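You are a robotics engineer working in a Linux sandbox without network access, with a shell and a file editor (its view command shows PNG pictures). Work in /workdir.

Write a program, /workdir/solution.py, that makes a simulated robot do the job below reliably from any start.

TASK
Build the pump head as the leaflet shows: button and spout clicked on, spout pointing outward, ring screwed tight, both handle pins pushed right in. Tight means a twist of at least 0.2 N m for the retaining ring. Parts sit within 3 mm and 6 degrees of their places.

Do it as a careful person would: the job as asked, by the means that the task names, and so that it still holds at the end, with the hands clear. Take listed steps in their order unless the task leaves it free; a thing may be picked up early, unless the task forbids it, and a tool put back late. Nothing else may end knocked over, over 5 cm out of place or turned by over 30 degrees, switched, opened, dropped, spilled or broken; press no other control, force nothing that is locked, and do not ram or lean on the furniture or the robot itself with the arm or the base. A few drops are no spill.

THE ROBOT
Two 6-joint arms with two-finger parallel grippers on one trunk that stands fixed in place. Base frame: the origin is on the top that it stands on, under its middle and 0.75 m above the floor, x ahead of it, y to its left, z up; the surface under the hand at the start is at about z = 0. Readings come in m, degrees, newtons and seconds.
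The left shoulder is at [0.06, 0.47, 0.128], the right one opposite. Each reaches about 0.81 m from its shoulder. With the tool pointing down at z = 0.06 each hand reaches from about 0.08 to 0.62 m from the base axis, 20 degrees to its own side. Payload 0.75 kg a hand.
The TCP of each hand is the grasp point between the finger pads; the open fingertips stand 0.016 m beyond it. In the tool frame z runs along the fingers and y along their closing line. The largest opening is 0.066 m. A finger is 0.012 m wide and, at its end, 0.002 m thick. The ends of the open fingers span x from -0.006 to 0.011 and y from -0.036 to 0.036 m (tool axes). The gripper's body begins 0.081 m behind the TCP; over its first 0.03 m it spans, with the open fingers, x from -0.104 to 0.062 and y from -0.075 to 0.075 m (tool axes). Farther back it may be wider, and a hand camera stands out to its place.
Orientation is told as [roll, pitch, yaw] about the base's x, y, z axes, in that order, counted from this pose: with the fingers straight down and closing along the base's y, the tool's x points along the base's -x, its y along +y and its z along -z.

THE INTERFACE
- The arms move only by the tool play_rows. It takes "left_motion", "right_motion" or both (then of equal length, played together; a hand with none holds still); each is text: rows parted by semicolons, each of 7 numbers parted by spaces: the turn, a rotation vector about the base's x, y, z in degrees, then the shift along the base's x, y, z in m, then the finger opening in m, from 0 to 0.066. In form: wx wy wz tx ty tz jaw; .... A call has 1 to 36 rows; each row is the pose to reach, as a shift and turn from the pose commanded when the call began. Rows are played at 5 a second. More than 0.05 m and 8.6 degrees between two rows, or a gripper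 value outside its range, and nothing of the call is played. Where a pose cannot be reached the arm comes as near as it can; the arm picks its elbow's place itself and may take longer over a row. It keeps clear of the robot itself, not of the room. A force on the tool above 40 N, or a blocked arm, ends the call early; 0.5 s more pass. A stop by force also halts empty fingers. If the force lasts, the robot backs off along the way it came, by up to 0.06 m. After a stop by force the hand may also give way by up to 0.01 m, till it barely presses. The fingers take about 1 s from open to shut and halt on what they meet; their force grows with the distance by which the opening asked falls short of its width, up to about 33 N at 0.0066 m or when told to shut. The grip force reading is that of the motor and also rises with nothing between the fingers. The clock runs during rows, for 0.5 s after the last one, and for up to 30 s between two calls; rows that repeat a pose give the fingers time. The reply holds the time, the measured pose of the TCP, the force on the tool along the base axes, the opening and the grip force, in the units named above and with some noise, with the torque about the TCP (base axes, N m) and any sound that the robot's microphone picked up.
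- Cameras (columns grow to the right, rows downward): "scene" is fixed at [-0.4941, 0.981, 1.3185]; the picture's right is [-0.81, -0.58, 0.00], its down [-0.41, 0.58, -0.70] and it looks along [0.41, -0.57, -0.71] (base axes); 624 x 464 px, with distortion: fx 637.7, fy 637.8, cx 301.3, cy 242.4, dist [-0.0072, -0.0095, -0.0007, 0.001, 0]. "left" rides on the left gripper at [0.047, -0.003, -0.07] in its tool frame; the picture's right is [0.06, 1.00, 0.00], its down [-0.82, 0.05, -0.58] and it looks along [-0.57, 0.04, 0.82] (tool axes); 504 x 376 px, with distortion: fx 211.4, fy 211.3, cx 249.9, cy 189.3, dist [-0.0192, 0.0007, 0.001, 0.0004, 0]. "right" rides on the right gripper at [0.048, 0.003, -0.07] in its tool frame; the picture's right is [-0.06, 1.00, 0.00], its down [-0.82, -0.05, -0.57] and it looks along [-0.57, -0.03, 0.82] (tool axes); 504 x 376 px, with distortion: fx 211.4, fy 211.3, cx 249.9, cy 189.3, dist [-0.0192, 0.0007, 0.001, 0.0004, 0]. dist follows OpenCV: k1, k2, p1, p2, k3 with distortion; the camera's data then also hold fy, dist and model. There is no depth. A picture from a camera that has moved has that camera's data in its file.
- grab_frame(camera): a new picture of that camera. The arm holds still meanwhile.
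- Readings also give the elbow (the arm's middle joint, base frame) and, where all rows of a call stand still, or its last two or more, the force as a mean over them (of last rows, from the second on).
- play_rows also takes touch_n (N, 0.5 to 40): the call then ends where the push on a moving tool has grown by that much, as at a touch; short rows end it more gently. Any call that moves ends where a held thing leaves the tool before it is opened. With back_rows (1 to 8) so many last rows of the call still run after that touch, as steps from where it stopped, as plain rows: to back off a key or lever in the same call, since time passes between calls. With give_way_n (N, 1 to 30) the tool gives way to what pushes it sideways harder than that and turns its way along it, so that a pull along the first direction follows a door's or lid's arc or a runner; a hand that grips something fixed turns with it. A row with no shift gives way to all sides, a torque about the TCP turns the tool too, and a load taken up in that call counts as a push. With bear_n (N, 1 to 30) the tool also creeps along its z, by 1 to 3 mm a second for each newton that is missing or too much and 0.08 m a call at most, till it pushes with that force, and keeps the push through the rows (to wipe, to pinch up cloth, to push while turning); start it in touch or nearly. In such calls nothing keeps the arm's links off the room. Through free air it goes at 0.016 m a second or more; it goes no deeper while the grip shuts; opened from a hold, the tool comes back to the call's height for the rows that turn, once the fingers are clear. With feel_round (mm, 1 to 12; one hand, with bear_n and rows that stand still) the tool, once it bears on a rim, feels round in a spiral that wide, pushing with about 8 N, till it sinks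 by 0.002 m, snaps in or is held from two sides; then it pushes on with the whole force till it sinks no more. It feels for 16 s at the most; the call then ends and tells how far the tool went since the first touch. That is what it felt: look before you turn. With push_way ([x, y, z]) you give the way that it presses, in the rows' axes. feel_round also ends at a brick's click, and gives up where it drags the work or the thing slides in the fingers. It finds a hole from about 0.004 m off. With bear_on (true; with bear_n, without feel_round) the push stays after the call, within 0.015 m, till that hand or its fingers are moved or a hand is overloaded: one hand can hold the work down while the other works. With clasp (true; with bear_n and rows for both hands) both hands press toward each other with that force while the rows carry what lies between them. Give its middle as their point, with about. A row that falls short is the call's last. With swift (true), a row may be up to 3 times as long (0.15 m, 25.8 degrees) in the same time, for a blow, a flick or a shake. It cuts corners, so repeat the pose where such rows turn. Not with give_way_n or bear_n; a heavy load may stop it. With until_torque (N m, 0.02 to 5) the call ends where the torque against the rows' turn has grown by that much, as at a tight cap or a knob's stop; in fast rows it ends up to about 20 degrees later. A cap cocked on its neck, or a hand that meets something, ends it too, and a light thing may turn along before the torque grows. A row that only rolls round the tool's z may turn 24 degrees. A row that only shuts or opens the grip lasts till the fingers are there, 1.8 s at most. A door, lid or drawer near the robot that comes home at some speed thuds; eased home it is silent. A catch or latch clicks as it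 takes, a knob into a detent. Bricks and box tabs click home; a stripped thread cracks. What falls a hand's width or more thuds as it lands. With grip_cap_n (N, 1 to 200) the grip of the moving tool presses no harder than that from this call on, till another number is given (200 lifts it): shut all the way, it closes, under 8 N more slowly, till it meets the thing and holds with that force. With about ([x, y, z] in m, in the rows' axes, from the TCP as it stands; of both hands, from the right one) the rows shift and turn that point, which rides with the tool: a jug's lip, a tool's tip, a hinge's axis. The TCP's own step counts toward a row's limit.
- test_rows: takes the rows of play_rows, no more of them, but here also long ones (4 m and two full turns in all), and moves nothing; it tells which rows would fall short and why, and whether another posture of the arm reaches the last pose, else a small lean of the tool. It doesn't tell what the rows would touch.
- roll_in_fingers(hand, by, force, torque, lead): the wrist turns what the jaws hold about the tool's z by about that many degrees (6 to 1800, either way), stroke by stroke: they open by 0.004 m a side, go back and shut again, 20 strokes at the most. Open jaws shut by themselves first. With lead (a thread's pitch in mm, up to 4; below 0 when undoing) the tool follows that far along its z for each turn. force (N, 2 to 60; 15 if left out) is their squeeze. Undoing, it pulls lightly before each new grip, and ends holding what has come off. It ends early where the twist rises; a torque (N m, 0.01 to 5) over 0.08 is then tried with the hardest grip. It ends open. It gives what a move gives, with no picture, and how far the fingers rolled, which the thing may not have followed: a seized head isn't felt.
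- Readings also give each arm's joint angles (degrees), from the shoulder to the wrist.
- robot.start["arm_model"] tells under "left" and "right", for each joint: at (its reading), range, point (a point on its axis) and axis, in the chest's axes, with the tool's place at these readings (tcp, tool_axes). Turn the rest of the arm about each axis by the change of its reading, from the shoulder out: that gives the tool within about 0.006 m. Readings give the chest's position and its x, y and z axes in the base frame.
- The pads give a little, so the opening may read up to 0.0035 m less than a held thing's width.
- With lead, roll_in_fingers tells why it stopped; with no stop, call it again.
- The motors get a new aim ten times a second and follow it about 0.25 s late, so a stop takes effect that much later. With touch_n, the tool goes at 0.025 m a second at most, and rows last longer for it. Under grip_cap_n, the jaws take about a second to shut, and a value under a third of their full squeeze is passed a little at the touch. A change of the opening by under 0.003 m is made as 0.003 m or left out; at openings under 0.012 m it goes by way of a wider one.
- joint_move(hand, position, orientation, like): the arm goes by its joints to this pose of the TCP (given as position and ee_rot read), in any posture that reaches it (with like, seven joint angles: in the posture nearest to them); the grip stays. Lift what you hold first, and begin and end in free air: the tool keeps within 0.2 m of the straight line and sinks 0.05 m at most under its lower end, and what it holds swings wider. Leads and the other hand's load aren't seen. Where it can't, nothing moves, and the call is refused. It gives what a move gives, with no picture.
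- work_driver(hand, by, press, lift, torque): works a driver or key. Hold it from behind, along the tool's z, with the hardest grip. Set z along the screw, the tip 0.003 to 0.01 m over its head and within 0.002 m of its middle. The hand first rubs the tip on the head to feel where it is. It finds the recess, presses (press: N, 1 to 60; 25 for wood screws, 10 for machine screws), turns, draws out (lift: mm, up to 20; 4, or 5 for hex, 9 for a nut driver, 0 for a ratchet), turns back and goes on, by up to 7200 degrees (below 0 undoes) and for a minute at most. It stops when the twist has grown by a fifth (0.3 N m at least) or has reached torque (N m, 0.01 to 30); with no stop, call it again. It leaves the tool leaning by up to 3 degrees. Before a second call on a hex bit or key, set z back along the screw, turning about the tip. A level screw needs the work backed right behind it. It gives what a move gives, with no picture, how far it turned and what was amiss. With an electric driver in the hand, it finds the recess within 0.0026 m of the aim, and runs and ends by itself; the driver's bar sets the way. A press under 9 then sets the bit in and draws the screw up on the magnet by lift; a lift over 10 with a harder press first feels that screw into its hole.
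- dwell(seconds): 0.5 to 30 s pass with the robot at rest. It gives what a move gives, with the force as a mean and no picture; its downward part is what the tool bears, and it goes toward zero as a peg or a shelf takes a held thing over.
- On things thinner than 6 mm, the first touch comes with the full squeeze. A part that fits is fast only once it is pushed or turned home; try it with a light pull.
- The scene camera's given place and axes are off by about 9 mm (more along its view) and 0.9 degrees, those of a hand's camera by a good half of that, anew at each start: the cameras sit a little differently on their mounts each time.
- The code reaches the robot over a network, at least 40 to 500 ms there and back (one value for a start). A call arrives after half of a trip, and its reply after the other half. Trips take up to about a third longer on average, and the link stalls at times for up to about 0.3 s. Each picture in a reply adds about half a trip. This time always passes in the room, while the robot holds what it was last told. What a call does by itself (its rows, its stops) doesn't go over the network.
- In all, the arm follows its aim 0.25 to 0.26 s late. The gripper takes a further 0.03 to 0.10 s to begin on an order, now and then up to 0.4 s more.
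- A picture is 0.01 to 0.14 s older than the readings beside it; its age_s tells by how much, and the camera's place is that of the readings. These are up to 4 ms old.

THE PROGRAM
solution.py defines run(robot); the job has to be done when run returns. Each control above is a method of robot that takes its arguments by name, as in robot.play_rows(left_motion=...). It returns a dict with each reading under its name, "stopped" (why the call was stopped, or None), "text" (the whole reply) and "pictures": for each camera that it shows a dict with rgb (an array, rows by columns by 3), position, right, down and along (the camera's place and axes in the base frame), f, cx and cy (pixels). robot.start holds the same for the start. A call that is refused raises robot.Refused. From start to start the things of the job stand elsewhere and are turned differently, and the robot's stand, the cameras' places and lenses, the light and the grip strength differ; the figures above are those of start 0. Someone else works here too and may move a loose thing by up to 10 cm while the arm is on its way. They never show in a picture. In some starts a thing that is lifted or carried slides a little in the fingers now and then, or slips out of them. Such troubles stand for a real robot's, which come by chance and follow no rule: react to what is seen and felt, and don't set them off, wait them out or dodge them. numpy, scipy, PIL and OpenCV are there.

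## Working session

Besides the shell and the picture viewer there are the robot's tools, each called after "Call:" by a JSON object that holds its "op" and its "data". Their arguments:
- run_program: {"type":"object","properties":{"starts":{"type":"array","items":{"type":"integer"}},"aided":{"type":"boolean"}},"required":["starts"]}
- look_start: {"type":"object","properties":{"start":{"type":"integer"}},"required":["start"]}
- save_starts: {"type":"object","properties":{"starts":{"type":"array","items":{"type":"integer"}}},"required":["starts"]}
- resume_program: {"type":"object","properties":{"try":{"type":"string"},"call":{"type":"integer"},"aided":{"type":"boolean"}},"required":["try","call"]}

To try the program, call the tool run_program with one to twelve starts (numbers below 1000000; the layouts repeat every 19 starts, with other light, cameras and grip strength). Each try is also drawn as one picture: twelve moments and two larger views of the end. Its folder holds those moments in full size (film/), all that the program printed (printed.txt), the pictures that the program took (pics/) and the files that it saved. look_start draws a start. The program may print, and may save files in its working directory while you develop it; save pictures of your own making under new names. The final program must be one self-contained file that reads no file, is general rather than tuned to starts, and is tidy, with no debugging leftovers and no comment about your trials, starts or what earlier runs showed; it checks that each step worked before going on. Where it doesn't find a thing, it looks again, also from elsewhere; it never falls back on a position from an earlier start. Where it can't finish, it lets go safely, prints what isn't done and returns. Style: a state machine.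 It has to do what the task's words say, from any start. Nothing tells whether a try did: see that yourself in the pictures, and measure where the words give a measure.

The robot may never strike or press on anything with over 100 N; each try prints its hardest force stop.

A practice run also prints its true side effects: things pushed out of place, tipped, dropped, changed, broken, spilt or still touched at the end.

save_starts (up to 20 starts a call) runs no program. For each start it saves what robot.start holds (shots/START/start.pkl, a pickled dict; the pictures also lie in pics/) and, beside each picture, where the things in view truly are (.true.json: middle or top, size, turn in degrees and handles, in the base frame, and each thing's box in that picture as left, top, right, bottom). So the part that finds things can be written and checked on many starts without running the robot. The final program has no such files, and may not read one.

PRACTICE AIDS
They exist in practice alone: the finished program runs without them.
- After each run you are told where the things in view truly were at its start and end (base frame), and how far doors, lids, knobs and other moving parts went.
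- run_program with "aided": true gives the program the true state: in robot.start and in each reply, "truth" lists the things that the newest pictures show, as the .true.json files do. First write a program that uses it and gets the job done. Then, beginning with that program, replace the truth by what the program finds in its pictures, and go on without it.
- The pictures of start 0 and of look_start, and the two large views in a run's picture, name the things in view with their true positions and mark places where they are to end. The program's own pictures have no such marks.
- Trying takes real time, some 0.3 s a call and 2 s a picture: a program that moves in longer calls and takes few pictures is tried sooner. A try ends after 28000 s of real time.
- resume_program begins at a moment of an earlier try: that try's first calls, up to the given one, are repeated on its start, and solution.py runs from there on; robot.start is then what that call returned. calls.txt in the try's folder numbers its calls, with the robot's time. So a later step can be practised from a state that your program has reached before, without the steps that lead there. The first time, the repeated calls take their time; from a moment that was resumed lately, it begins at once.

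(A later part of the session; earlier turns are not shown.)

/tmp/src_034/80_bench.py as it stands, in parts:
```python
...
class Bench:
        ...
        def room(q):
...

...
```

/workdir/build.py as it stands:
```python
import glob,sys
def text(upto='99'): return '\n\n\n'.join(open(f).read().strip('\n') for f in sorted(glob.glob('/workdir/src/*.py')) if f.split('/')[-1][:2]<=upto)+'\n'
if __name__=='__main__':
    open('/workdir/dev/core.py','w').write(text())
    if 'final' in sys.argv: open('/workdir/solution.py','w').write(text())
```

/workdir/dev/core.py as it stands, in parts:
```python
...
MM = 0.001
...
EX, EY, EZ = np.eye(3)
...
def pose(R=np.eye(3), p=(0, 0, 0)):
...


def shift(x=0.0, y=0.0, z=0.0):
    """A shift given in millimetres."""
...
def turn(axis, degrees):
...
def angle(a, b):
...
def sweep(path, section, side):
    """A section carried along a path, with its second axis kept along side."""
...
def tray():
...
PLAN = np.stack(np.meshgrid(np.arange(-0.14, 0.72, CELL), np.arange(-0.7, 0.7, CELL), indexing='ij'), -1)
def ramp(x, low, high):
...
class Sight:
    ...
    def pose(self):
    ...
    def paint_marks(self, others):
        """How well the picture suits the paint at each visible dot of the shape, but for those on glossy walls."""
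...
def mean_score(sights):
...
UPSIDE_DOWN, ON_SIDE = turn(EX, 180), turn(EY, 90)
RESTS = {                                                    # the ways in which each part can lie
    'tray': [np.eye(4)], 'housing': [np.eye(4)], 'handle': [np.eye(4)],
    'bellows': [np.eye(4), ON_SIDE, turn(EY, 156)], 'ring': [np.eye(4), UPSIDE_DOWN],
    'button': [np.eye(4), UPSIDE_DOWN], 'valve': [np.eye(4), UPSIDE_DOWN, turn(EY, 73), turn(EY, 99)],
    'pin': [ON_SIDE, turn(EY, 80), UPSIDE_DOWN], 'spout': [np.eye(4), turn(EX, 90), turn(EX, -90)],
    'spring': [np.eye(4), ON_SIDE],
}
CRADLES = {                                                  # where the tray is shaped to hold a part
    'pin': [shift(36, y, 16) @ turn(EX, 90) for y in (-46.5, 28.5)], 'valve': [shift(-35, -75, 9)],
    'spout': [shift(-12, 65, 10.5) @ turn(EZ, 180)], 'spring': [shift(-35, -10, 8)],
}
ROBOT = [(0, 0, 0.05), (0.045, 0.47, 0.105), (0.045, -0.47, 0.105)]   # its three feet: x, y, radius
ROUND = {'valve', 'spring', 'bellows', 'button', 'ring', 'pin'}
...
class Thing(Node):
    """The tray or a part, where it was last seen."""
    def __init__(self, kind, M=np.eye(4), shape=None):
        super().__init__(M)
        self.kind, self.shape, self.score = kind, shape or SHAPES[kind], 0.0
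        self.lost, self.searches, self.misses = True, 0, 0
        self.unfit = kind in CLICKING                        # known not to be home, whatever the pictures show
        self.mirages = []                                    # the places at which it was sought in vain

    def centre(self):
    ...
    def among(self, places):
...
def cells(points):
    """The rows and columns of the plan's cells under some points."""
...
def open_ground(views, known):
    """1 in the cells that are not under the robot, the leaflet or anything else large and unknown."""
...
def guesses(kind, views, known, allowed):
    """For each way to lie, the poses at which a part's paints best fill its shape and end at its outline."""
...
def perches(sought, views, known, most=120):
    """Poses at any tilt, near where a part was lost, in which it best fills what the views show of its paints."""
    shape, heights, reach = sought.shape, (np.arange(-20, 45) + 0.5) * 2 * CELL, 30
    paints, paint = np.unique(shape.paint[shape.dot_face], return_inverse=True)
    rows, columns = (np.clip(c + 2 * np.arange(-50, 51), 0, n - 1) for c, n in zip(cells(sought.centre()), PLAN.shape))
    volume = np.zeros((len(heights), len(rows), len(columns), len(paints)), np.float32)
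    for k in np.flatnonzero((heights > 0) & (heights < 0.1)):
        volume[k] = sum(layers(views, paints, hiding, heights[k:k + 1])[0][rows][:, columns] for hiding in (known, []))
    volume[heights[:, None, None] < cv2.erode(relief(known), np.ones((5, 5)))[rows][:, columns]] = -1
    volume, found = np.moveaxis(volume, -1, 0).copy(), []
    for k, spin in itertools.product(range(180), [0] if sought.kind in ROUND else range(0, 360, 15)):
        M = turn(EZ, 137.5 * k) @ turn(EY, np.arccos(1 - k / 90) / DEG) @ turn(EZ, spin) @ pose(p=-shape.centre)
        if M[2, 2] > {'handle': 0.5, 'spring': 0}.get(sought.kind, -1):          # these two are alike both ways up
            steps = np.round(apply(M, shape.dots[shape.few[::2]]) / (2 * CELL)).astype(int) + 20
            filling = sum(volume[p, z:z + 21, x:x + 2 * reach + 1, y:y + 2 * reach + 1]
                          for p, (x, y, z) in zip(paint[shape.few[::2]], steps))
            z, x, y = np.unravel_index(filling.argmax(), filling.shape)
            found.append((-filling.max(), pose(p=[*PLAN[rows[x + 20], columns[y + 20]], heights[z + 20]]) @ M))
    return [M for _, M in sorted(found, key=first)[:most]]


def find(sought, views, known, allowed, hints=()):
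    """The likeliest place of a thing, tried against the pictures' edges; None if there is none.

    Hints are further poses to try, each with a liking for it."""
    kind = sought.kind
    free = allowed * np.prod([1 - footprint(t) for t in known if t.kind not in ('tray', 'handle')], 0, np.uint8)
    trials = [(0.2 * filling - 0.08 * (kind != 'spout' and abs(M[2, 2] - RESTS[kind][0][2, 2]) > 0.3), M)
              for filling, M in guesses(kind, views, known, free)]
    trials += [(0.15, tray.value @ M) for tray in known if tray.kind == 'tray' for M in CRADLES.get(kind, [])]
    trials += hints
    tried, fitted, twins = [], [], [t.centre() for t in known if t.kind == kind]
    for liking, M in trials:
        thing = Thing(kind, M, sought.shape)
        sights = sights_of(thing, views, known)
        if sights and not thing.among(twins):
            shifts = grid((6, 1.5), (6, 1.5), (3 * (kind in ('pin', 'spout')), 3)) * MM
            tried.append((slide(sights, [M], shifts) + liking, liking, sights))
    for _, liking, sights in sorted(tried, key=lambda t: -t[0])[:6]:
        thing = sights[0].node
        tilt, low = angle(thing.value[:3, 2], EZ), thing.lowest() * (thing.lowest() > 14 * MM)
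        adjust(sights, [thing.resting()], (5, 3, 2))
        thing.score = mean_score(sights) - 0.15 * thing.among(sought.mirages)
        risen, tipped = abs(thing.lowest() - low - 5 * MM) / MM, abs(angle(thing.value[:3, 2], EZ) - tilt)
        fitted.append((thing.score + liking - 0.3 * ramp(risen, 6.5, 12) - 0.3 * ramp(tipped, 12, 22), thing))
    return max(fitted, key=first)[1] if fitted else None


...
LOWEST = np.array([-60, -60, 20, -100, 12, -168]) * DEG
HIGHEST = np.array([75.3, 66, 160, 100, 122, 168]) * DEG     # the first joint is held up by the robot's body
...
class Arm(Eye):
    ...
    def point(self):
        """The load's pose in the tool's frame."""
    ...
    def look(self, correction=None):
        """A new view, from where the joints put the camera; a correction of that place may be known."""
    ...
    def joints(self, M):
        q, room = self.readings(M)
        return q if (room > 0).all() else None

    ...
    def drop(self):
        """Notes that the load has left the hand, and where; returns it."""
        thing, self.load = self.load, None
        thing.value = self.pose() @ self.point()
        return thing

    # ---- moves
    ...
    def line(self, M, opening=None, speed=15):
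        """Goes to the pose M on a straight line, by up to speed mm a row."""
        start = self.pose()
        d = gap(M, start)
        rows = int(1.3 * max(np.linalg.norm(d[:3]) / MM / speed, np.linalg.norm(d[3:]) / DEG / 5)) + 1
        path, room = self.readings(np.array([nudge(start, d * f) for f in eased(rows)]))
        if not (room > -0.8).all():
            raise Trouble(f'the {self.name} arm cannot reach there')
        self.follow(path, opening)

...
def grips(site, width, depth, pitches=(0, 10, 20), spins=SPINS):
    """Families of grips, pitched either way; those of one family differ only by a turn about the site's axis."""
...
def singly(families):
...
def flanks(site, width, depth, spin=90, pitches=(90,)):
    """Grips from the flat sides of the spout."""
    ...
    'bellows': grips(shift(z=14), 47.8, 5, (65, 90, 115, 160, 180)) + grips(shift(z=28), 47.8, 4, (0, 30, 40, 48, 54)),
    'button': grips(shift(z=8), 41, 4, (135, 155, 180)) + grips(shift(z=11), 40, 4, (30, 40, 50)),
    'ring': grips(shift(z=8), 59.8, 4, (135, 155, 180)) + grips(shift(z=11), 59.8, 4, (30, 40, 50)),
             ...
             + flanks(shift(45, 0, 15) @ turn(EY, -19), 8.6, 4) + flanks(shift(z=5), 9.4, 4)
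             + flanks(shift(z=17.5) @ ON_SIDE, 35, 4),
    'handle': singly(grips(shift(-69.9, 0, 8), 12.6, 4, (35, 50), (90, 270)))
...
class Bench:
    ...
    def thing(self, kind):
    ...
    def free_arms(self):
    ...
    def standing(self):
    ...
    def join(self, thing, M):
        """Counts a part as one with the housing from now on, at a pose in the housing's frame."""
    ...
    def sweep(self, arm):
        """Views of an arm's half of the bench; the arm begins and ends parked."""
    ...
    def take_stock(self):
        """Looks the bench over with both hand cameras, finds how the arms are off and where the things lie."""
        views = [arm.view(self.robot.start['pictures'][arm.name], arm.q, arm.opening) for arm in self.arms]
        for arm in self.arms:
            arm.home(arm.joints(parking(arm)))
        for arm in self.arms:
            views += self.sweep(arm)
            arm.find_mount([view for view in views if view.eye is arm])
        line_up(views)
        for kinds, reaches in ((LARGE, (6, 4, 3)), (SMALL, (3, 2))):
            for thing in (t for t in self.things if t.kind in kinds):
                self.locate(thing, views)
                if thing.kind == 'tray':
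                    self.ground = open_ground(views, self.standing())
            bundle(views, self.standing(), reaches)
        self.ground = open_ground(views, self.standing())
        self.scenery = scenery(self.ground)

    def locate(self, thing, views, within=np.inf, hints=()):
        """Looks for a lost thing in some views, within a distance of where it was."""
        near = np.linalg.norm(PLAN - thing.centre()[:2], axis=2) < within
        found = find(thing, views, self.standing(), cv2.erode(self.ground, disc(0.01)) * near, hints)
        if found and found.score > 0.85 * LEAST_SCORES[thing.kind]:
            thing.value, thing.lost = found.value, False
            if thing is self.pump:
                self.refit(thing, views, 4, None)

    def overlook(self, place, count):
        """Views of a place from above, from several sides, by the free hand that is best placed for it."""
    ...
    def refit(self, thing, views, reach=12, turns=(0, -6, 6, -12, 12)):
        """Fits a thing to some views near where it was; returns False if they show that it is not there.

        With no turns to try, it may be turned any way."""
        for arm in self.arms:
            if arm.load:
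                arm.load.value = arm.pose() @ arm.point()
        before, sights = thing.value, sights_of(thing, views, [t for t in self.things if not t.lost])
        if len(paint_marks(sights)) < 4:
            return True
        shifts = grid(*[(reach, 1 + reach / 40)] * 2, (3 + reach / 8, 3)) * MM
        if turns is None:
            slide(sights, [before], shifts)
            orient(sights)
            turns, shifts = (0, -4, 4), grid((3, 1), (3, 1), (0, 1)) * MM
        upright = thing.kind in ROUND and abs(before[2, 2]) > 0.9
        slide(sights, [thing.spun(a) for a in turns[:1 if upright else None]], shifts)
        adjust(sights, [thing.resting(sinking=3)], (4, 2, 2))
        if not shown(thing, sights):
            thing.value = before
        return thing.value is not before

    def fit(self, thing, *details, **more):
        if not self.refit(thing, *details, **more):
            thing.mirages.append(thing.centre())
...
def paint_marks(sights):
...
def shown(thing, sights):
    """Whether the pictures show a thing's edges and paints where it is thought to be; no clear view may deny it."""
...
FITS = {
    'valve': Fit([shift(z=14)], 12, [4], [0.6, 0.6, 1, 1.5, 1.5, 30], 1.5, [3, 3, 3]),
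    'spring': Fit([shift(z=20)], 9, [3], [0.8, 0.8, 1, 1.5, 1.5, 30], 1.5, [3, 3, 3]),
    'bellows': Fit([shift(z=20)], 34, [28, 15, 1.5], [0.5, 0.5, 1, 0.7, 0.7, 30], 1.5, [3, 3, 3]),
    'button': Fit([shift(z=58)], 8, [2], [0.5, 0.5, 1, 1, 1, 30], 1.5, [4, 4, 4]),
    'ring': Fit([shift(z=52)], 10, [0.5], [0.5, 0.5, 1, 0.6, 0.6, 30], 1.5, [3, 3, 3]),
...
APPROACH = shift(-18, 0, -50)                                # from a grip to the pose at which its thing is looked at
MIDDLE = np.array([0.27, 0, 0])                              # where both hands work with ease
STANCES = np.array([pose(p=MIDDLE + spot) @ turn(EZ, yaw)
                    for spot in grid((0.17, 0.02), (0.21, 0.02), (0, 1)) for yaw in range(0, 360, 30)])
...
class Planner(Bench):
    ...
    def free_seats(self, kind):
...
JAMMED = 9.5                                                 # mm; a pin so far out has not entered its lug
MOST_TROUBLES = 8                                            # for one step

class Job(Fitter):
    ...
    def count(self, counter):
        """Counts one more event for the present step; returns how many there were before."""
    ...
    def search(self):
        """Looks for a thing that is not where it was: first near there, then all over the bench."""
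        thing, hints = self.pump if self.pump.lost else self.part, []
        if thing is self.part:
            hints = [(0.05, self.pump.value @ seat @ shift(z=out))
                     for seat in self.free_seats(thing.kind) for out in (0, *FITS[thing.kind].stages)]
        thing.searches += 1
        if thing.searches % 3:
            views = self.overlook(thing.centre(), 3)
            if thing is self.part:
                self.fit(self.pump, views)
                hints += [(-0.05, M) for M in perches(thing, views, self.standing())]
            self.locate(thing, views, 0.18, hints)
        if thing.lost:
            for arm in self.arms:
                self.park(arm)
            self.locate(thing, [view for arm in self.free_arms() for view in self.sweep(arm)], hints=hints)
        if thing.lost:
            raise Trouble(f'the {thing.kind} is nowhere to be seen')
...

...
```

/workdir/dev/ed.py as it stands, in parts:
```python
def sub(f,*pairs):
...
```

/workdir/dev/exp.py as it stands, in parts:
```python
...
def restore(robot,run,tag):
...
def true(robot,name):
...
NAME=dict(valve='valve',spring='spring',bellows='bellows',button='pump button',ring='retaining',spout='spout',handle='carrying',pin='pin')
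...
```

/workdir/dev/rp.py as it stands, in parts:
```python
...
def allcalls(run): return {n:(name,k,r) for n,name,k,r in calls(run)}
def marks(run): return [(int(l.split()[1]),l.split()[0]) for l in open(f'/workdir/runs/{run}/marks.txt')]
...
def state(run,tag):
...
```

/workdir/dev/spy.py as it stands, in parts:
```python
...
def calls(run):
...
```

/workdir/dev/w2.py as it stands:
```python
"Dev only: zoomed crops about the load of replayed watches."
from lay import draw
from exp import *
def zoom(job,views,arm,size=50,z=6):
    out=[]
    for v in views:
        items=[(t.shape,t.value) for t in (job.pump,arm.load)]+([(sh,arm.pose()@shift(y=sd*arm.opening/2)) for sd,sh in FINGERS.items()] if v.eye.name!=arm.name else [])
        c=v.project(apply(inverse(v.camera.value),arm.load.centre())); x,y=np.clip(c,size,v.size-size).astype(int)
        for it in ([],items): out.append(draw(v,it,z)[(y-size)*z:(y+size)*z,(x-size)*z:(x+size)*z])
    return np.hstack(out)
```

```bash
cd /workdir/dev; export OMP_NUM_THREADS=1 OPENBLAS_NUM_THREADS=1 PYTHONPATH=.:$PYTHONPATH; R=$(cd ../runs; ls -d 037_*); for k in spout handle; do echo new $k; Q=1 N=3 python3 w1.py $R $k | tail -2; done; cp core.py /tmp/core_new.py; cp /tmp/core_038.py core.py;  for k in spout handle; do echo old $k; Q=1 N=3 python3 w1.py $R $k | tail -2; done; cp /tmp/core_new.py core.py
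```

```text
new spout
30 med [0.19 0.74 0.59 0.62 0.84] p80 [0.5  1.17 0.96 1.51 1.81] p95 [1.06 1.61 1.39 2.72 2.  ]
new handle
27 med [0.27 0.59 0.39 0.34 0.4 ] p80 [0.61 0.93 0.5  0.51 0.87] p95 [0.79 1.41 0.67 0.84 1.11]
old spout
30 med [0.22 0.76 0.58 0.63 0.82] p80 [0.5  1.18 0.98 1.52 1.81] p95 [1.06 1.5  1.36 2.71 1.98]
old handle
27 med [0.27 0.59 0.38 0.34 0.4 ] p80 [0.61 0.93 0.51 0.51 0.86] p95 [0.79 1.41 0.68 0.84 1.12]
```

```bash
cd /workdir/dev; export OMP_NUM_THREADS=1 OPENBLAS_NUM_THREADS=1 PYTHONPATH=.:$PYTHONPATH; cat > /tmp/q.py <<'E'
from exp import *
for r in ('033','034','035','037','038'):
  for d in sorted(glob.glob(f'/workdir/runs/{r}_start*')):
    run=d.split('/')[-1]; last={}; out=[]
    try:
      for n,name,k,rep in calls(run):
        T=rep.get('truth')
        if not T: continue
        hands=[np.array(rep[s+'_position']) for s in SIDES if s+'_position' in rep]
        for t in T:
            c=np.array(t['centre']); key=t['name']
            if key in last and 'pin' not in key:
                c0,n0,far=last[key]; dd=np.linalg.norm(c-c0)
                if dd>0.02 and abs(c[2]-c0[2])<0.02 and c[2]<0.04 and n-n0<400 and ('tray' in key or 'housing' not in key): out.append('%s@%d-%d %dmm z%d>%d'%(key[:9],n0,n,dd/MM,c0[2]/MM,c[2]/MM))
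            last[key]=(c,n,0)
    except FileNotFoundError: continue
    print(run,'; '.join(out)[:300])
E
python3 /tmp/q.py | grep -v "^[0-9_a-z]* $"
```

```text
034_start0 bezel rin@1-1 85mm z6>6; bezel rin@1-2 85mm z6>6; bezel rin@2-2 85mm z6>6; bezel rin@2-3 85mm z6>6; bezel rin@3-3 85mm z6>6; bezel rin@3-4 85mm z6>6; bezel rin@4-4 85mm z6>6; bezel rin@4-5 85mm z6>6; bezel rin@5-5 85mm z6>6; bezel rin@5-6 85mm z6>6; bezel rin@6-6 85mm z6>6; bezel rin@6-7 85mm z6>6; 
034_start1 bezel rin@23-23 84mm z6>6; bezel rin@23-24 84mm z6>6; bezel rin@24-24 84mm z6>6; bezel rin@24-25 84mm z6>6; bezel rin@25-25 84mm z6>6; bezel rin@25-26 84mm z6>6; bezel rin@26-26 84mm z6>6; bezel rin@26-27 84mm z6>6; bezel rin@27-27 84mm z6>6; bezel rin@27-28 84mm z6>6; bezel rin@28-28 84mm z6>6; bez
034_start10 bezel rin@1-1 84mm z6>6; bezel rin@1-2 84mm z6>6; bezel rin@2-2 84mm z6>6; bezel rin@2-3 84mm z6>6; bezel rin@3-3 84mm z6>6; bezel rin@3-4 84mm z6>6; bezel rin@4-4 84mm z6>6; bezel rin@4-5 84mm z6>6; bezel rin@5-5 84mm z6>6; bezel rin@5-6 84mm z6>6; bezel rin@6-6 84mm z6>6; bezel rin@6-7 84mm z6>6; 
034_start2 bezel rin@8-8 85mm z6>6; bezel rin@8-9 85mm z6>6; bezel rin@9-9 85mm z6>6; bezel rin@9-10 85mm z6>6; bezel rin@23-23 85mm z6>6; bezel rin@23-24 85mm z6>6; bezel rin@24-24 85mm z6>6; bezel rin@24-25 85mm z6>6; bezel rin@25-25 85mm z6>6; bezel rin@25-26 85mm z6>6; bezel rin@26-26 85mm z6>6; bezel rin@
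034_start3 bezel rin@1-1 84mm z6>6; bezel rin@1-2 84mm z6>6; bezel rin@2-2 84mm z6>6; bezel rin@2-3 84mm z6>6; bezel rin@3-3 84mm z6>6; bezel rin@3-4 84mm z6>6; bezel rin@4-4 84mm z6>6; bezel rin@4-5 84mm z6>6; bezel rin@5-5 84mm z6>6; bezel rin@5-6 84mm z6>6; bezel rin@6-6 84mm z6>6; bezel rin@6-7 84mm z6>6; 
034_start4 bezel rin@1-1 85mm z6>6; bezel rin@1-2 85mm z6>6; bezel rin@2-2 85mm z6>6; bezel rin@2-3 85mm z6>6; bezel rin@3-3 85mm z6>6; bezel rin@3-4 85mm z6>6; bezel rin@4-4 85mm z6>6; bezel rin@4-5 85mm z6>6; bezel rin@5-5 85mm z6>6; bezel rin@5-6 85mm z6>6; bezel rin@6-6 85mm z6>6; bezel rin@6-7 85mm z6>6; 
034_start5 bezel rin@1-1 84mm z6>6; bezel rin@1-2 84mm z6>6; bezel rin@2-2 84mm z6>6; bezel rin@2-3 84mm z6>6; bezel rin@3-3 84mm z6>6; bezel rin@3-4 84mm z6>6; bezel rin@4-4 84mm z6>6; bezel rin@4-5 84mm z6>6; bezel rin@5-5 84mm z6>6; bezel rin@5-6 84mm z6>6; bezel rin@6-6 84mm z6>6; bezel rin@6-7 84mm z6>6; 
034_start6 bezel rin@1-1 85mm z6>6; bezel rin@1-2 85mm z6>6; bezel rin@2-2 85mm z6>6; bezel rin@2-3 85mm z6>6; bezel rin@3-3 85mm z6>6; bezel rin@3-4 85mm z6>6; bezel rin@4-4 85mm z6>6; bezel rin@4-5 85mm z6>6; bezel rin@5-5 85mm z6>6; bezel rin@5-6 85mm z6>6; bezel rin@6-6 85mm z6>6; bezel rin@6-7 85mm z6>6; 
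034_start7 bezel rin@1-1 84mm z6>6; bezel rin@1-2 84mm z6>6; bezel rin@2-2 84mm z6>6; bezel rin@2-3 84mm z6>6; bezel rin@3-3 84mm z6>6; bezel rin@3-4 84mm z6>6; bezel rin@4-4 84mm z6>6; bezel rin@4-5 84mm z6>6; bezel rin@5-5 84mm z6>6; bezel rin@5-6 84mm z6>6; bezel rin@6-6 84mm z6>6; bezel rin@7-7 84mm z6>6; 
034_start8 bezel rin@8-8 85mm z6>6; bezel rin@8-9 85mm z6>6; bezel rin@9-9 85mm z6>6; bezel rin@9-10 85mm z6>6; bezel rin@23-23 85mm z6>6; bezel rin@23-24 85mm z6>6; bezel rin@24-24 85mm z6>6; bezel rin@24-25 85mm z6>6; bezel rin@25-25 85mm z6>6; bezel rin@25-26 85mm z6>6; bezel rin@26-26 85mm z6>6; bezel rin@
035_start11 bezel rin@1-1 84mm z6>6; bezel rin@1-2 84mm z6>6; bezel rin@2-2 84mm z6>6; bezel rin@2-3 84mm z6>6; bezel rin@3-3 84mm z6>6; bezel rin@3-4 84mm z6>6; bezel rin@4-4 84mm z6>6; bezel rin@4-5 84mm z6>6; bezel rin@5-5 84mm z6>6; bezel rin@5-6 84mm z6>6; bezel rin@6-6 84mm z6>6; bezel rin@6-7 84mm z6>6; 
035_start12 bezel rin@23-23 84mm z6>6; bezel rin@23-24 84mm z6>6; bezel rin@24-24 84mm z6>6; bezel rin@24-25 84mm z6>6; bezel rin@25-25 84mm z6>6; bezel rin@25-26 84mm z6>6; bezel rin@26-26 84mm z6>6; bezel rin@26-27 84mm z6>6; bezel rin@27-27 84mm z6>6; bezel rin@27-28 84mm z6>6; bezel rin@28-28 84mm z6>6; bez
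035_start13 bezel rin@1-1 85mm z6>6; bezel rin@1-2 85mm z6>6; bezel rin@2-2 85mm z6>6; bezel rin@2-3 85mm z6>6; bezel rin@3-3 85mm z6>6; bezel rin@3-4 85mm z6>6; bezel rin@4-4 85mm z6>6; bezel rin@4-5 85mm z6>6; bezel rin@5-5 85mm z6>6; bezel rin@5-6 85mm z6>6; bezel rin@6-6 85mm z6>6; bezel rin@6-7 85mm z6>6; 
035_start14 bezel rin@8-8 85mm z6>6; bezel rin@8-9 85mm z6>6; bezel rin@9-9 85mm z6>6; bezel rin@9-10 85mm z6>6; bezel rin@23-23 85mm z6>6; bezel rin@23-24 85mm z6>6; bezel rin@24-24 85mm z6>6; bezel rin@24-25 85mm z6>6; bezel rin@25-25 85mm z6>6; bezel rin@25-26 85mm z6>6; bezel rin@26-26 85mm z6>6; bezel rin@
035_start15 bezel rin@1-1 85mm z6>6; bezel rin@1-2 85mm z6>6; bezel rin@2-2 85mm z6>6; bezel rin@2-3 85mm z6>6; bezel rin@3-3 85mm z6>6; bezel rin@3-4 85mm z6>6; bezel rin@4-4 85mm z6>6; bezel rin@4-5 85mm z6>6; bezel rin@5-5 85mm z6>6; bezel rin@5-6 85mm z6>6; bezel rin@6-6 85mm z6>6; bezel rin@6-7 85mm z6>6; 
035_start16 bezel rin@23-23 85mm z6>6; bezel rin@23-24 85mm z6>6; bezel rin@24-24 85mm z6>6; bezel rin@24-25 85mm z6>6; bezel rin@25-25 85mm z6>6; bezel rin@25-26 85mm z6>6; bezel rin@26-26 85mm z6>6; bezel rin@26-27 85mm z6>6; bezel rin@27-27 85mm z6>6; bezel rin@27-28 85mm z6>6; bezel rin@28-28 85mm z6>6; bez
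035_start17 bezel rin@23-23 84mm z6>6; bezel rin@23-24 84mm z6>6; bezel rin@24-24 84mm z6>6; bezel rin@24-25 84mm z6>6; bezel rin@25-25 84mm z6>6; bezel rin@25-26 84mm z6>6; bezel rin@26-26 84mm z6>6; bezel rin@26-27 84mm z6>6; bezel rin@27-27 84mm z6>6; bezel rin@27-28 84mm z6>6; bezel rin@28-28 84mm z6>6; bez
035_start18 bezel rin@1-1 84mm z6>6; bezel rin@1-2 84mm z6>6; bezel rin@2-2 84mm z6>6; bezel rin@2-3 84mm z6>6; bezel rin@3-3 84mm z6>6; bezel rin@3-4 84mm z6>6; bezel rin@4-4 84mm z6>6; bezel rin@4-5 84mm z6>6; bezel rin@5-5 84mm z6>6; bezel rin@5-6 84mm z6>6; bezel rin@6-6 84mm z6>6; bezel rin@6-7 84mm z6>6; 
035_start5 bezel rin@1-1 84mm z6>6; bezel rin@1-2 84mm z6>6; bezel rin@2-2 84mm z6>6; bezel rin@2-3 84mm z6>6; bezel rin@3-3 84mm z6>6; bezel rin@3-4 84mm z6>6; bezel rin@4-4 84mm z6>6; bezel rin@4-5 84mm z6>6; bezel rin@5-5 84mm z6>6; bezel rin@5-6 84mm z6>6; bezel rin@6-6 84mm z6>6; bezel rin@6-7 84mm z6>6; 
035_start9 bezel rin@14-14 84mm z6>6; bezel rin@14-15 84mm z6>6; bezel rin@15-15 84mm z6>6; bezel rin@15-16 84mm z6>6; bezel rin@16-16 84mm z6>6; bezel rin@16-17 84mm z6>6; bezel rin@20-20 84mm z6>6; bezel rin@20-21 84mm z6>6; bezel rin@21-21 84mm z6>6; bezel rin@21-22 84mm z6>6; bezel rin@22-22 84mm z6>6; bez
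037_start19 bezel rin@8-8 85mm z6>6; bezel rin@8-9 85mm z6>6; bezel rin@9-9 85mm z6>6; bezel rin@9-10 85mm z6>6; bezel rin@23-23 85mm z6>6; bezel rin@23-24 85mm z6>6; bezel rin@24-24 85mm z6>6; bezel rin@24-25 85mm z6>6; bezel rin@25-25 85mm z6>6; bezel rin@25-26 85mm z6>6; bezel rin@26-26 85mm z6>6; bezel rin@
037_start20 bezel rin@1-1 84mm z6>6; bezel rin@1-2 84mm z6>6; bezel rin@2-2 84mm z6>6; bezel rin@2-3 84mm z6>6; bezel rin@3-3 84mm z6>6; bezel rin@3-4 84mm z6>6; bezel rin@4-4 84mm z6>6; bezel rin@4-5 84mm z6>6; bezel rin@5-5 84mm z6>6; bezel rin@5-6 84mm z6>6; bezel rin@6-6 84mm z6>6; bezel rin@6-7 84mm z6>6; 
037_start21 bezel rin@8-8 85mm z6>6; bezel rin@8-9 85mm z6>6; bezel rin@9-9 85mm z6>6; bezel rin@9-10 85mm z6>6; bezel rin@23-23 85mm z6>6; bezel rin@23-24 85mm z6>6; bezel rin@24-24 85mm z6>6; bezel rin@24-25 85mm z6>6; bezel rin@25-25 85mm z6>6; bezel rin@25-26 85mm z6>6; bezel rin@26-26 85mm z6>6; bezel rin@
037_start22 bezel rin@23-23 84mm z6>6; bezel rin@23-24 84mm z6>6; bezel rin@24-24 84mm z6>6; bezel rin@24-25 84mm z6>6; bezel rin@25-25 84mm z6>6; bezel rin@25-26 84mm z6>6; bezel rin@26-26 84mm z6>6; bezel rin@26-27 84mm z6>6; bezel rin@27-27 84mm z6>6; bezel rin@27-28 84mm z6>6; bezel rin@28-28 84mm z6>6; bez
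037_start23 bezel rin@1-1 85mm z6>6; bezel rin@1-2 85mm z6>6; bezel rin@2-2 85mm z6>6; bezel rin@2-3 85mm z6>6; bezel rin@3-3 85mm z6>6; bezel rin@3-4 85mm z6>6; bezel rin@4-4 85mm z6>6; bezel rin@4-5 85mm z6>6; bezel rin@5-5 85mm z6>6; bezel rin@5-6 85mm z6>6; bezel rin@6-6 85mm z6>6; bezel rin@6-7 85mm z6>6; 
037_start25 bezel rin@8-8 85mm z6>6; bezel rin@8-9 85mm z6>6; bezel rin@9-9 85mm z6>6; bezel rin@9-10 85mm z6>6; bezel rin@23-23 85mm z6>6; bezel rin@23-24 85mm z6>6; bezel rin@24-24 85mm z6>6; bezel rin@24-25 85mm z6>6; bezel rin@25-25 85mm z6>6; bezel rin@25-26 85mm z6>6; bezel rin@26-26 85mm z6>6; bezel rin@
037_start26 bezel rin@1-1 84mm z6>6; bezel rin@1-2 84mm z6>6; bezel rin@2-2 84mm z6>6; bezel rin@2-3 84mm z6>6; bezel rin@3-3 84mm z6>6; bezel rin@3-4 84mm z6>6; bezel rin@4-4 84mm z6>6; bezel rin@4-5 84mm z6>6; bezel rin@5-5 84mm z6>6; bezel rin@5-6 84mm z6>6; bezel rin@6-6 84mm z6>6; bezel rin@7-7 84mm z6>6; 
037_start27 bezel rin@1-1 85mm z6>6; bezel rin@1-2 85mm z6>6; bezel rin@2-2 85mm z6>6; bezel rin@2-3 85mm z6>6; bezel rin@3-3 85mm z6>6; bezel rin@3-4 85mm z6>6; bezel rin@4-4 85mm z6>6; bezel rin@4-5 85mm z6>6; bezel rin@5-5 85mm z6>6; bezel rin@5-6 85mm z6>6; bezel rin@6-6 85mm z6>6; bezel rin@6-7 85mm z6>6; 
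037_start29 bezel rin@1-1 84mm z6>6; bezel rin@1-2 84mm z6>6; bezel rin@2-2 84mm z6>6; bezel rin@2-3 84mm z6>6; bezel rin@3-3 84mm z6>6; bezel rin@3-4 84mm z6>6; bezel rin@4-4 84mm z6>6; bezel rin@4-5 84mm z6>6; bezel rin@5-5 84mm z6>6; bezel rin@5-6 84mm z6>6; bezel rin@6-6 84mm z6>6; bezel rin@6-7 84mm z6>6; 
037_start36 bezel rin@23-23 84mm z6>6; bezel rin@23-24 84mm z6>6; bezel rin@24-24 84mm z6>6; bezel rin@24-25 84mm z6>6; bezel rin@25-25 84mm z6>6; bezel rin@25-26 84mm z6>6; bezel rin@26-26 84mm z6>6; bezel rin@26-27 84mm z6>6; bezel rin@27-27 84mm z6>6; bezel rin@27-28 84mm z6>6; bezel rin@28-28 84mm z6>6; bez
038_start40 bezel rin@1-1 85mm z6>6; bezel rin@1-2 85mm z6>6; bezel rin@2-2 85mm z6>6; bezel rin@2-3 85mm z6>6; bezel rin@3-3 85mm z6>6; bezel rin@3-4 85mm z6>6; bezel rin@4-4 85mm z6>6; bezel rin@4-5 85mm z6>6; bezel rin@5-5 85mm z6>6; bezel rin@5-6 85mm z6>6; bezel rin@6-6 85mm z6>6; bezel rin@6-7 85mm z6>6; 
038_start41 bezel rin@23-23 84mm z6>6; bezel rin@23-24 84mm z6>6; bezel rin@24-24 84mm z6>6; bezel rin@24-25 84mm z6>6; bezel rin@25-25 84mm z6>6; bezel rin@25-26 84mm z6>6; bezel rin@26-26 84mm z6>6; bezel rin@26-27 84mm z6>6; bezel rin@27-27 84mm z6>6; bezel rin@27-28 84mm z6>6; bezel rin@28-28 84mm z6>6; bez
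038_start42 bezel rin@1-1 85mm z6>6; bezel rin@1-2 85mm z6>6; bezel rin@2-2 85mm z6>6; bezel rin@2-3 85mm z6>6; bezel rin@3-3 85mm z6>6; bezel rin@3-4 85mm z6>6; bezel rin@4-4 85mm z6>6; bezel rin@4-5 85mm z6>6; bezel rin@5-5 85mm z6>6; bezel rin@5-6 85mm z6>6; bezel rin@6-6 85mm z6>6; bezel rin@6-7 85mm z6>6; 
038_start43 bezel rin@1-1 84mm z6>6; bezel rin@1-2 84mm z6>6; bezel rin@2-2 84mm z6>6; bezel rin@2-3 84mm z6>6; bezel rin@3-3 84mm z6>6; bezel rin@3-4 84mm z6>6; bezel rin@4-4 84mm z6>6; bezel rin@4-5 84mm z6>6; bezel rin@5-5 84mm z6>6; bezel rin@5-6 84mm z6>6; bezel rin@6-6 84mm z6>6; bezel rin@6-7 84mm z6>6; 
038_start44 bezel rin@1-1 85mm z6>6; bezel rin@1-2 85mm z6>6; bezel rin@2-2 85mm z6>6; bezel rin@2-3 85mm z6>6; bezel rin@3-3 85mm z6>6; bezel rin@3-4 85mm z6>6; bezel rin@4-4 85mm z6>6; bezel rin@4-5 85mm z6>6; bezel rin@5-5 85mm z6>6; bezel rin@5-6 85mm z6>6; bezel rin@6-6 85mm z6>6; bezel rin@6-7 85mm z6>6; 
038_start45 bezel rin@1-1 84mm z6>6; bezel rin@1-2 84mm z6>6; bezel rin@2-2 84mm z6>6; bezel rin@2-3 84mm z6>6; bezel rin@3-3 84mm z6>6; bezel rin@3-4 84mm z6>6; bezel rin@4-4 84mm z6>6; bezel rin@4-5 84mm z6>6; bezel rin@5-5 84mm z6>6; bezel rin@5-6 84mm z6>6; bezel rin@6-6 84mm z6>6; bezel rin@7-7 84mm z6>6; 
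038_start46 bezel rin@8-8 85mm z6>6; bezel rin@8-9 85mm z6>6; bezel rin@9-9 85mm z6>6; bezel rin@9-10 85mm z6>6; bezel rin@23-23 85mm z6>6; bezel rin@23-24 85mm z6>6; bezel rin@24-24 85mm z6>6; bezel rin@24-25 85mm z6>6; bezel rin@25-25 85mm z6>6; bezel rin@25-26 85mm z6>6; bezel rin@26-26 85mm z6>6; bezel rin@
038_start47 bezel rin@14-14 84mm z6>6; bezel rin@14-15 84mm z6>6; bezel rin@15-15 84mm z6>6; bezel rin@15-16 84mm z6>6; bezel rin@16-16 84mm z6>6; bezel rin@16-20 84mm z6>6; bezel rin@20-20 84mm z6>6; bezel rin@20-21 84mm z6>6; bezel rin@21-21 84mm z6>6; bezel rin@21-22 84mm z6>6; bezel rin@22-22 84mm z6>6; bez
038_start48 bezel rin@1-1 84mm z6>6; bezel rin@1-2 84mm z6>6; bezel rin@2-2 84mm z6>6; bezel rin@2-3 84mm z6>6; bezel rin@3-3 84mm z6>6; bezel rin@3-4 84mm z6>6; bezel rin@4-4 84mm z6>6; bezel rin@4-5 84mm z6>6; bezel rin@5-5 84mm z6>6; bezel rin@5-6 84mm z6>6; bezel rin@6-6 84mm z6>6; bezel rin@6-7 84mm z6>6; 
038_start49 bezel rin@1-1 84mm z6>6; bezel rin@1-2 84mm z6>6; bezel rin@2-2 84mm z6>6; bezel rin@2-3 84mm z6>6; bezel rin@3-3 84mm z6>6; bezel rin@3-4 84mm z6>6; bezel rin@4-4 84mm z6>6; bezel rin@4-5 84mm z6>6; bezel rin@5-5 84mm z6>6; bezel rin@5-6 84mm z6>6; bezel rin@6-6 84mm z6>6; bezel rin@6-7 84mm z6>6; 
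```

```bash
cd /workdir/dev; export OMP_NUM_THREADS=1 OPENBLAS_NUM_THREADS=1 PYTHONPATH=.:$PYTHONPATH; cat > /tmp/q.py <<'E'
from exp import *
for r in ('034','035','037','038'):
  for d in sorted(glob.glob(f'/workdir/runs/{r}_start*')):
    run=d.split('/')[-1]; first_={}; out={}
    for n,name,k,rep in calls(run):
        T=rep.get('truth') or []; names=[t['name'] for t in T]
        for t in T:
            key=t['name']; c=np.array(t['centre'])
            if 'bezel' in key or names.count(key)>1 or 'pin' in key: continue
            if key in first_ and key not in out and np.linalg.norm(c-first_[key][0])>0.02:
                hands=first_[key][1]
                out[key]='%s %dmm z%d>%d'%(key[:12],np.linalg.norm(c-first_[key][0])/MM,first_[key][0][2]/MM,c[2]/MM) if abs(c[2]-first_[key][0][2])<0.003 and np.linalg.norm(c-first_[key][0])<0.11 and 'housing' not in key else ''
            first_.setdefault(key,(c,0))
    s=' '.join(v for v in out.values() if v)
    if s: print(run,s[:100])
E
python3 /tmp/q.py | head -20
```

```text
034_start5 pump bellows 85mm z23>23
034_start6 pump spring 52mm z25>25
035_start5 pump spring 59mm z17>17
038_start46 pump spring 53mm z17>17
038_start47 pump bellows 58mm z23>23
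```

```bash
cd /workdir/dev; export OMP_NUM_THREADS=1 OPENBLAS_NUM_THREADS=1 PYTHONPATH=.:$PYTHONPATH; cat > /tmp/e.py <<'E'
from ed import *
sub('55_search.py',
("'spout': [np.eye(4), turn(EX, 90), turn(EX, -90)],\n    'spring': [np.eye(4), ON_SIDE],","'spring': [np.eye(4), ON_SIDE],\n    'spout': [np.eye(4), turn(EX, 90), turn(EX, -90), turn(EY, 174)],"),
("        self.mirages = []                                    # the places at which it was sought in vain\n",
 "        self.mirages = []                                    # the places at which it was sought in vain\n"
 "        self.last_seen, self.handled = None, False           # where it last surely was, and whether it was ever held\n"),
("""    trials = [(0.2 * filling - 0.08 * (kind != 'spout' and abs(M[2, 2] - RESTS[kind][0][2, 2]) > 0.3), M)
              for filling, M in guesses(kind, views, known, free)]
    trials += [(0.15, tray.value @ M) for tray in known if tray.kind == 'tray' for M in CRADLES.get(kind, [])]
    trials += hints
""","""    tidy = not sought.handled                                # then it lies the usual way up, and likely in its cradle
    trials = [(0.2 * filling - 0.08 * (tidy and kind != 'spout' and abs(M[2, 2] - RESTS[kind][0][2, 2]) > 0.3), M)
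              for filling, M in guesses(kind, views, known, free)]
    trials += [(0.15, tray.value @ M) for tray in known if tidy and tray.kind == 'tray' for M in CRADLES.get(kind, [])]
    trials += hints
"""),
("        thing.score = mean_score(sights) - 0.15 * thing.among(sought.mirages)\n",
 "        unlike = ramp(np.mean(paint_marks(sights) + [0]), 0.45, 0.2)\n"
 "        thing.score = mean_score(sights) - 0.15 * thing.among(sought.mirages) - 0.25 * unlike\n"),
)
sub('75_grips.py',
("'button': grips(shift(z=8), 41, 4, (135, 155, 180))","'button': grips(shift(z=1), 46.5, 5, (135, 155, 180))"),
("             + flanks(shift(z=17.5) @ ON_SIDE, 35, 4),","             + flanks(shift(z=17.5) @ ON_SIDE, 35, 4) + singly(grips(shift(z=4), 9.4, 4, (135, 160, 180), (0, 180))),"))
sub('80_bench.py',
("        near = np.linalg.norm(PLAN - thing.centre()[:2], axis=2) < within\n","        near = np.linalg.norm(PLAN - thing.last_seen[:2], axis=2) < within\n"),
("        if not shown(thing, sights):\n            thing.value = before\n        return thing.value is not before\n",
 "        if not shown(thing, sights):\n            thing.value = before\n            return False\n        thing.last_seen = thing.centre()\n        return True\n"),
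("        self.ground = open_ground(views, self.standing())\n        self.scenery","        for thing in self.standing():\n            thing.last_seen = thing.centre()\n        self.ground = open_ground(views, self.standing())\n        self.scenery"))
sub('55_search.py',("self.last_seen, self.handled = None, False           #","self.last_seen, self.handled = MIDDLE, False         #"),
("cells(sought.centre()), PLAN.shape","cells(sought.last_seen), PLAN.shape"),
("ROBOT = [(0, 0","MIDDLE = np.array([0.27, 0, 0])                              # where both hands work with ease\nROBOT = [(0, 0"))
sub('82_plans.py',("MIDDLE = np.array([0.27, 0, 0])                              # where both hands work with ease\n",""))
sub('70_arm.py',("        thing.value = self.pose() @ self.point()\n        return thing","        thing.value = self.pose() @ self.point()\n        thing.last_seen, thing.handled = thing.centre(), True\n        return thing"),
("        return q if (room > 0).all() else None","        return np.clip(q, LOWEST, HIGHEST) if (room > -1.5).all() else None"),
("        if not (room > -0.8).all():","        if not (room > np.minimum(-0.8, room[0] - 0.3)).all():"))
sub('90_job.py',("self.overlook(thing.centre(), 3)","self.overlook(thing.last_seen, 3)"),("MOST_TROUBLES = 8 ","MOST_TROUBLES = 12"))
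E
python3 /tmp/e.py; cd ..; python3 build.py; cd dev; cat > ps.py <<'E'
"replays the first searches after each loss: ps.py RUN..."
from rp import *
import core
from multiprocessing import Pool
def one(c):
    run,tag,lasttag=c; job,it=state(run,tag); t=job.part
    if job.pump.lost or not t: return
    old=restore(None,run,lasttag); t.last_seen=old.part.centre(); t.handled=True
    views=[]
    for n,a in it:
        views.append(a.look())
        if len(views)==3: break
    if os.path.exists(f'/workdir/runs/{run}/drops.txt') is False: pass
    t0=time.time(); job.refit(job.pump,views); known=job.standing(); C=[]
    hints=[(0.05,job.pump.value@seat@shift(z=out)) for seat in job.free_seats(t.kind) for out in (0,*FITS[t.kind].stages)]
    hints+=[(-0.05,M) for M in perches(t,views,known)]
    fi=core.find
    def find(*a): C.append(fi(*a)); return C[-1]
    core.find=find; job.locate(t,views,0.18,hints); core.find=fi
    T=true(job.robot,NAME[t.kind]); f=C[0]
    T=min(T,key=lambda x:np.linalg.norm(x[0]-f.centre())) if T and f else None
    print(run[4:],tag,t.kind,'lost' if t.lost else 'ok','sc %.2f'%f.score if f else '', 'err %d tilt %d/%d z %d'%(np.linalg.norm(T[0]-f.centre())/MM,angle(f.value[:3,2],EZ),T[2],T[0][2]/MM) if T else 'no truth',flush=True)
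if __name__=='__main__':
    C=[]
    for r in sys.argv[1:]:
        for d in sorted(glob.glob(f'/workdir/runs/{r}*')):
            run=d.split('/')[-1]; M=[t for n,t in marks(run)]; seen=0
            for i,t in enumerate(M):
                if t.endswith('search') and M[i-2].endswith('insert'): C.append((run,t,t))
    with Pool(2) as p: p.map(one,C,1)
E
python3 ps.py 038 037_start19
```

```text
start40 143_search spring ok sc 0.48 err 12 tilt 29/0 z 48
start40 66_search valve ok sc 0.59 err 5 tilt 0/0 z 45
start40 228_search bellows ok sc 0.61 err 8 tilt 0/0 z 23
start40 311_search button ok sc 0.64 err 3 tilt 179/180 z 9
start41 84_search valve ok sc 0.50 err 2 tilt 99/99 z 8
start41 178_search spring lost sc 0.19 err 257 tilt 0/90 z 11
start41 318_search bellows lost sc 0.22 err 155 tilt 86/90 z 23
start41 503_search button ok sc 0.52 err 2 tilt 44/48 z 23
start42 105_search spring ok sc 0.37 err 6 tilt 90/90 z 11
start43 170_search bellows lost sc 0.23 err 191 tilt 86/90 z 24
start44 146_search bellows ok sc 0.69 err 2 tilt 0/0 z 77
start44 197_search bellows ok sc 0.62 err 3 tilt 0/0 z 42
start44 243_search button ok sc 0.61 err 4 tilt 179/180 z 9
start45 218_search button ok sc 0.62 err 8 tilt 179/180 z 9
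start46 309_search ring ok sc 0.59 err 2 tilt 179/180 z 10
start46 634_search handle ok sc 0.62 err 3 tilt 25/26 z 55
start46 512_search spout ok sc 0.59 err 2 tilt 85/90 z 7
start46 711_search pin ok sc 0.56 err 3 tilt 93/90 z 7
start47 907_search handle ok sc 0.62 err 1 tilt 23/23 z 25
start47 987_search pin ok sc 0.69 err 2 tilt 90/90 z 7
start47 459_search spout ok sc 0.40 err 1 tilt 86/90 z 7
start49 454_search handle ok sc 0.45 err 6 tilt 26/27 z 26
start49 531_search pin ok sc 0.51 err 6 tilt 91/90 z 7
start48 382_search spout ok sc 0.35 err 210 tilt 90/174 z 16
start19 503_search handle ok sc 0.60 err 2 tilt 26/27 z 26
```

```bash
cd /workdir/dev; export OMP_NUM_THREADS=1 OPENBLAS_NUM_THREADS=1 PYTHONPATH=.:$PYTHONPATH; cat > /tmp/e.py <<'E'
from ed import *
sub('90_job.py',("            self.locate(thing, [view for arm in self.free_arms() for view in self.sweep(arm)], hints=hints)\n",
"            views = [view for arm in self.free_arms() for view in self.sweep(arm)]\n            self.locate(thing, views, 0.4 if thing.handled else np.inf, hints)\n"))
E
python3 /tmp/e.py; cd ..; python3 build.py; cd dev; cat > ps2.py <<'E'
"replays the sweeps of searches"
from rp import *
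import core
from multiprocessing import Pool
def one(c):
    run,tag,lasttag=c; job,it=state(run,tag); t=job.part
    if job.pump.lost or not t: return
    old=restore(None,run,lasttag); t.last_seen=old.part.centre(); t.handled=True
    views=[a.look() for n,a in it][-14:]
    if len(views)<14: return
    C=[]; fi=core.find
    def find(*a): C.append(fi(*a)); return C[-1]
    core.find=find; job.locate(t,views,0.4); core.find=fi
    T=true(job.robot,NAME[t.kind]); f=C[0]
    T=T or [x for n,(nm,k,r) in allcalls(run).items() if abs(n-job.robot.n)<70 for x in [(u['centre'],u['yaw'],u['tilt']) for u in r.get('truth') or [] if NAME[t.kind] in u['name']]][-1:]
    T=min(T,key=lambda x:np.linalg.norm(x[0]-f.centre())) if T and f else None
    print(run[4:],tag,t.kind,'lost' if t.lost else 'ok','sc %.2f'%f.score if f else '', 'err %d tilt %d/%d at %s'%(np.linalg.norm(T[0]-f.centre())/MM,angle(f.value[:3,2],EZ),T[2],T[0]) if T else 'no truth',flush=True)
if __name__=='__main__':
    C=[]
    for r in sys.argv[1:]:
        for d in sorted(glob.glob(f'/workdir/runs/{r}*')):
            run=d.split('/')[-1]; K=marks(run); M=[t for n,t in K]; last=None; count=0
            for i,t in enumerate(M[:-1]):
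                if t.endswith('search') and M[i-2].endswith('insert'): last=t; count=0
                if t.endswith('search') and last and K[i+1][0]-K[i][0]>40 and count<1: C.append((run,t,last)); count+=1
    with Pool(2) as p: p.map(one,C,1)
E
python3 ps2.py 038
```

```text
start40 391_search button ok sc 0.55 err 6 tilt 179/180 at [0.209, 0.165, 0.009]
start41 178_search spring ok sc 0.43 err 4 tilt 88/90 at [0.322, -0.19, 0.011]
start41 352_search bellows ok sc 0.61 err 1 tilt 90/90 at [0.135, 0.25, 0.023]
start42 122_search spring lost sc 0.27 err 14 tilt 88/90 at [0.171, 0.006, 0.011]
start44 325_search button ok sc 0.54 err 4 tilt 179/180 at [0.42, 0.125, 0.009]
start43 191_search bellows lost sc 0.26 err 365 tilt 92/90 at [0.493, 0.074, 0.024]
start45 291_search button ok sc 0.54 err 6 tilt 179/180 at [0.061, -0.12, 0.009]
start47 536_search spout ok sc 0.62 err 2 tilt 86/90 at [0.258, 0.145, 0.007]
start48 414_search spout ok sc 0.55 err 3 tilt 174/174 at [0.425, 0.22, 0.016]
```

```bash
cd /workdir; for s in 47 48 49; do echo "-- $s"; grep -v "watch\|fit " runs/038_start$s/log.txt | grep -B7 -A4 -m1 "no grip" | cut -c1-170; done
```

```text
-- 47
== 1018 t None fetch ['pin']
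== 1018 t None insert ['pin']
== 1058 t 2062.8 check ['pin']
    measure pin off [0.1 1.3 7.1 0.4 0.2 0.1] sc [0.53 0.55] paint 0.83 true (294 -28 35 y-121 t93) (84 -221 16 y-87 t91) | (247 -1 27 y-29 t0)
== 1060 t None arrange ['pin']
== 1060 t None fetch ['pin']
== 1060 t None relay ['pin']
relay: no grip brings the pin to its place
== 1060 t None recover ['pin']
== 1062 t 2066.1 search ['pin']
    locate pin lost False sc 0.49 at [  85. -219.   17.] z [-0.01  1.    0.02] true (294 -28 35 y-121 t93) (84 -221 16 y-87 t91)
== 1075 t None arrange ['pin']
-- 48
search: the spout is nowhere to be seen
== 533 t 1004.5 recover ['spout']
== 535 t 1007.8 search ['spout']
    locate spout lost False sc 0.49 at [425. 222.  16.] z [-0.03 -0.02 -1.  ] true (425 220 16 y-40 t174)
== 546 t None arrange ['spout']
== 546 t None fetch ['spout']
== 546 t None relay ['spout']
relay: no grip brings the spout to its place
== 546 t None recover ['spout']
== 548 t 1039.6 search ['spout']
    locate spout lost True sc 0.20 at [425. 222.  16.] z [-0.03 -0.02 -1.  ] true (425 220 16 y-40 t174)
    locate spout lost True sc 0.20 at [425. 222.  16.] z [-0.03 -0.02 -1.  ] true (425 220 16 y-40 t174)
-- 49
== 285 t 554.9 screw ['screw']
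    screw_stroke 210
== 306 t 599.0 screw ['screw']
    screw_stroke 0
== 326 t None arrange ['spout']
== 326 t None fetch ['spout']
== 326 t None relay ['spout']
relay: no grip brings the spout to its place
== 326 t None recover ['spout']
== 328 t 646.8 search ['spout']
    locate spout lost False sc 0.55 at [166. 328.   6.] z [-0.76  0.65  0.02] true (164 327 7 y-130 t90)
== 339 t None arrange ['spout']
```

```bash
cd /workdir; cat solution.py; cat dev/sol_dev.py
```

```text
import os,sys; sys.path.insert(0,'/workdir/dev')
from runner import *
def run(robot):
    s=int(here()); kinds=['valve','spring','bellows','button','ring','spout','handle','pin']
    first=[0,0,1,2,2,3,4,5,5,6][s%10]
    plan={k:((30,60) if k in('valve','spring') else (5,50)) for k in kinds[first:]}
    dropping(plan,s); go(robot)
import os,sys; sys.path.insert(0,'/workdir/dev')
from runner import go
def run(robot): go(robot)
```

```bash
cd /workdir; sed -i 's/first=\[0,0,1,2,2,3,4,5,5,6\]/first=[0,1,1,2,2,3,3,3,4,5]/' solution.py; python3 build.py; cp -r src /tmp/src_039; python3 dev/lint.py | grep -v "long" | head
```

```text
self attrs never set: set()
set but never read: {'spread', 'force'}
```

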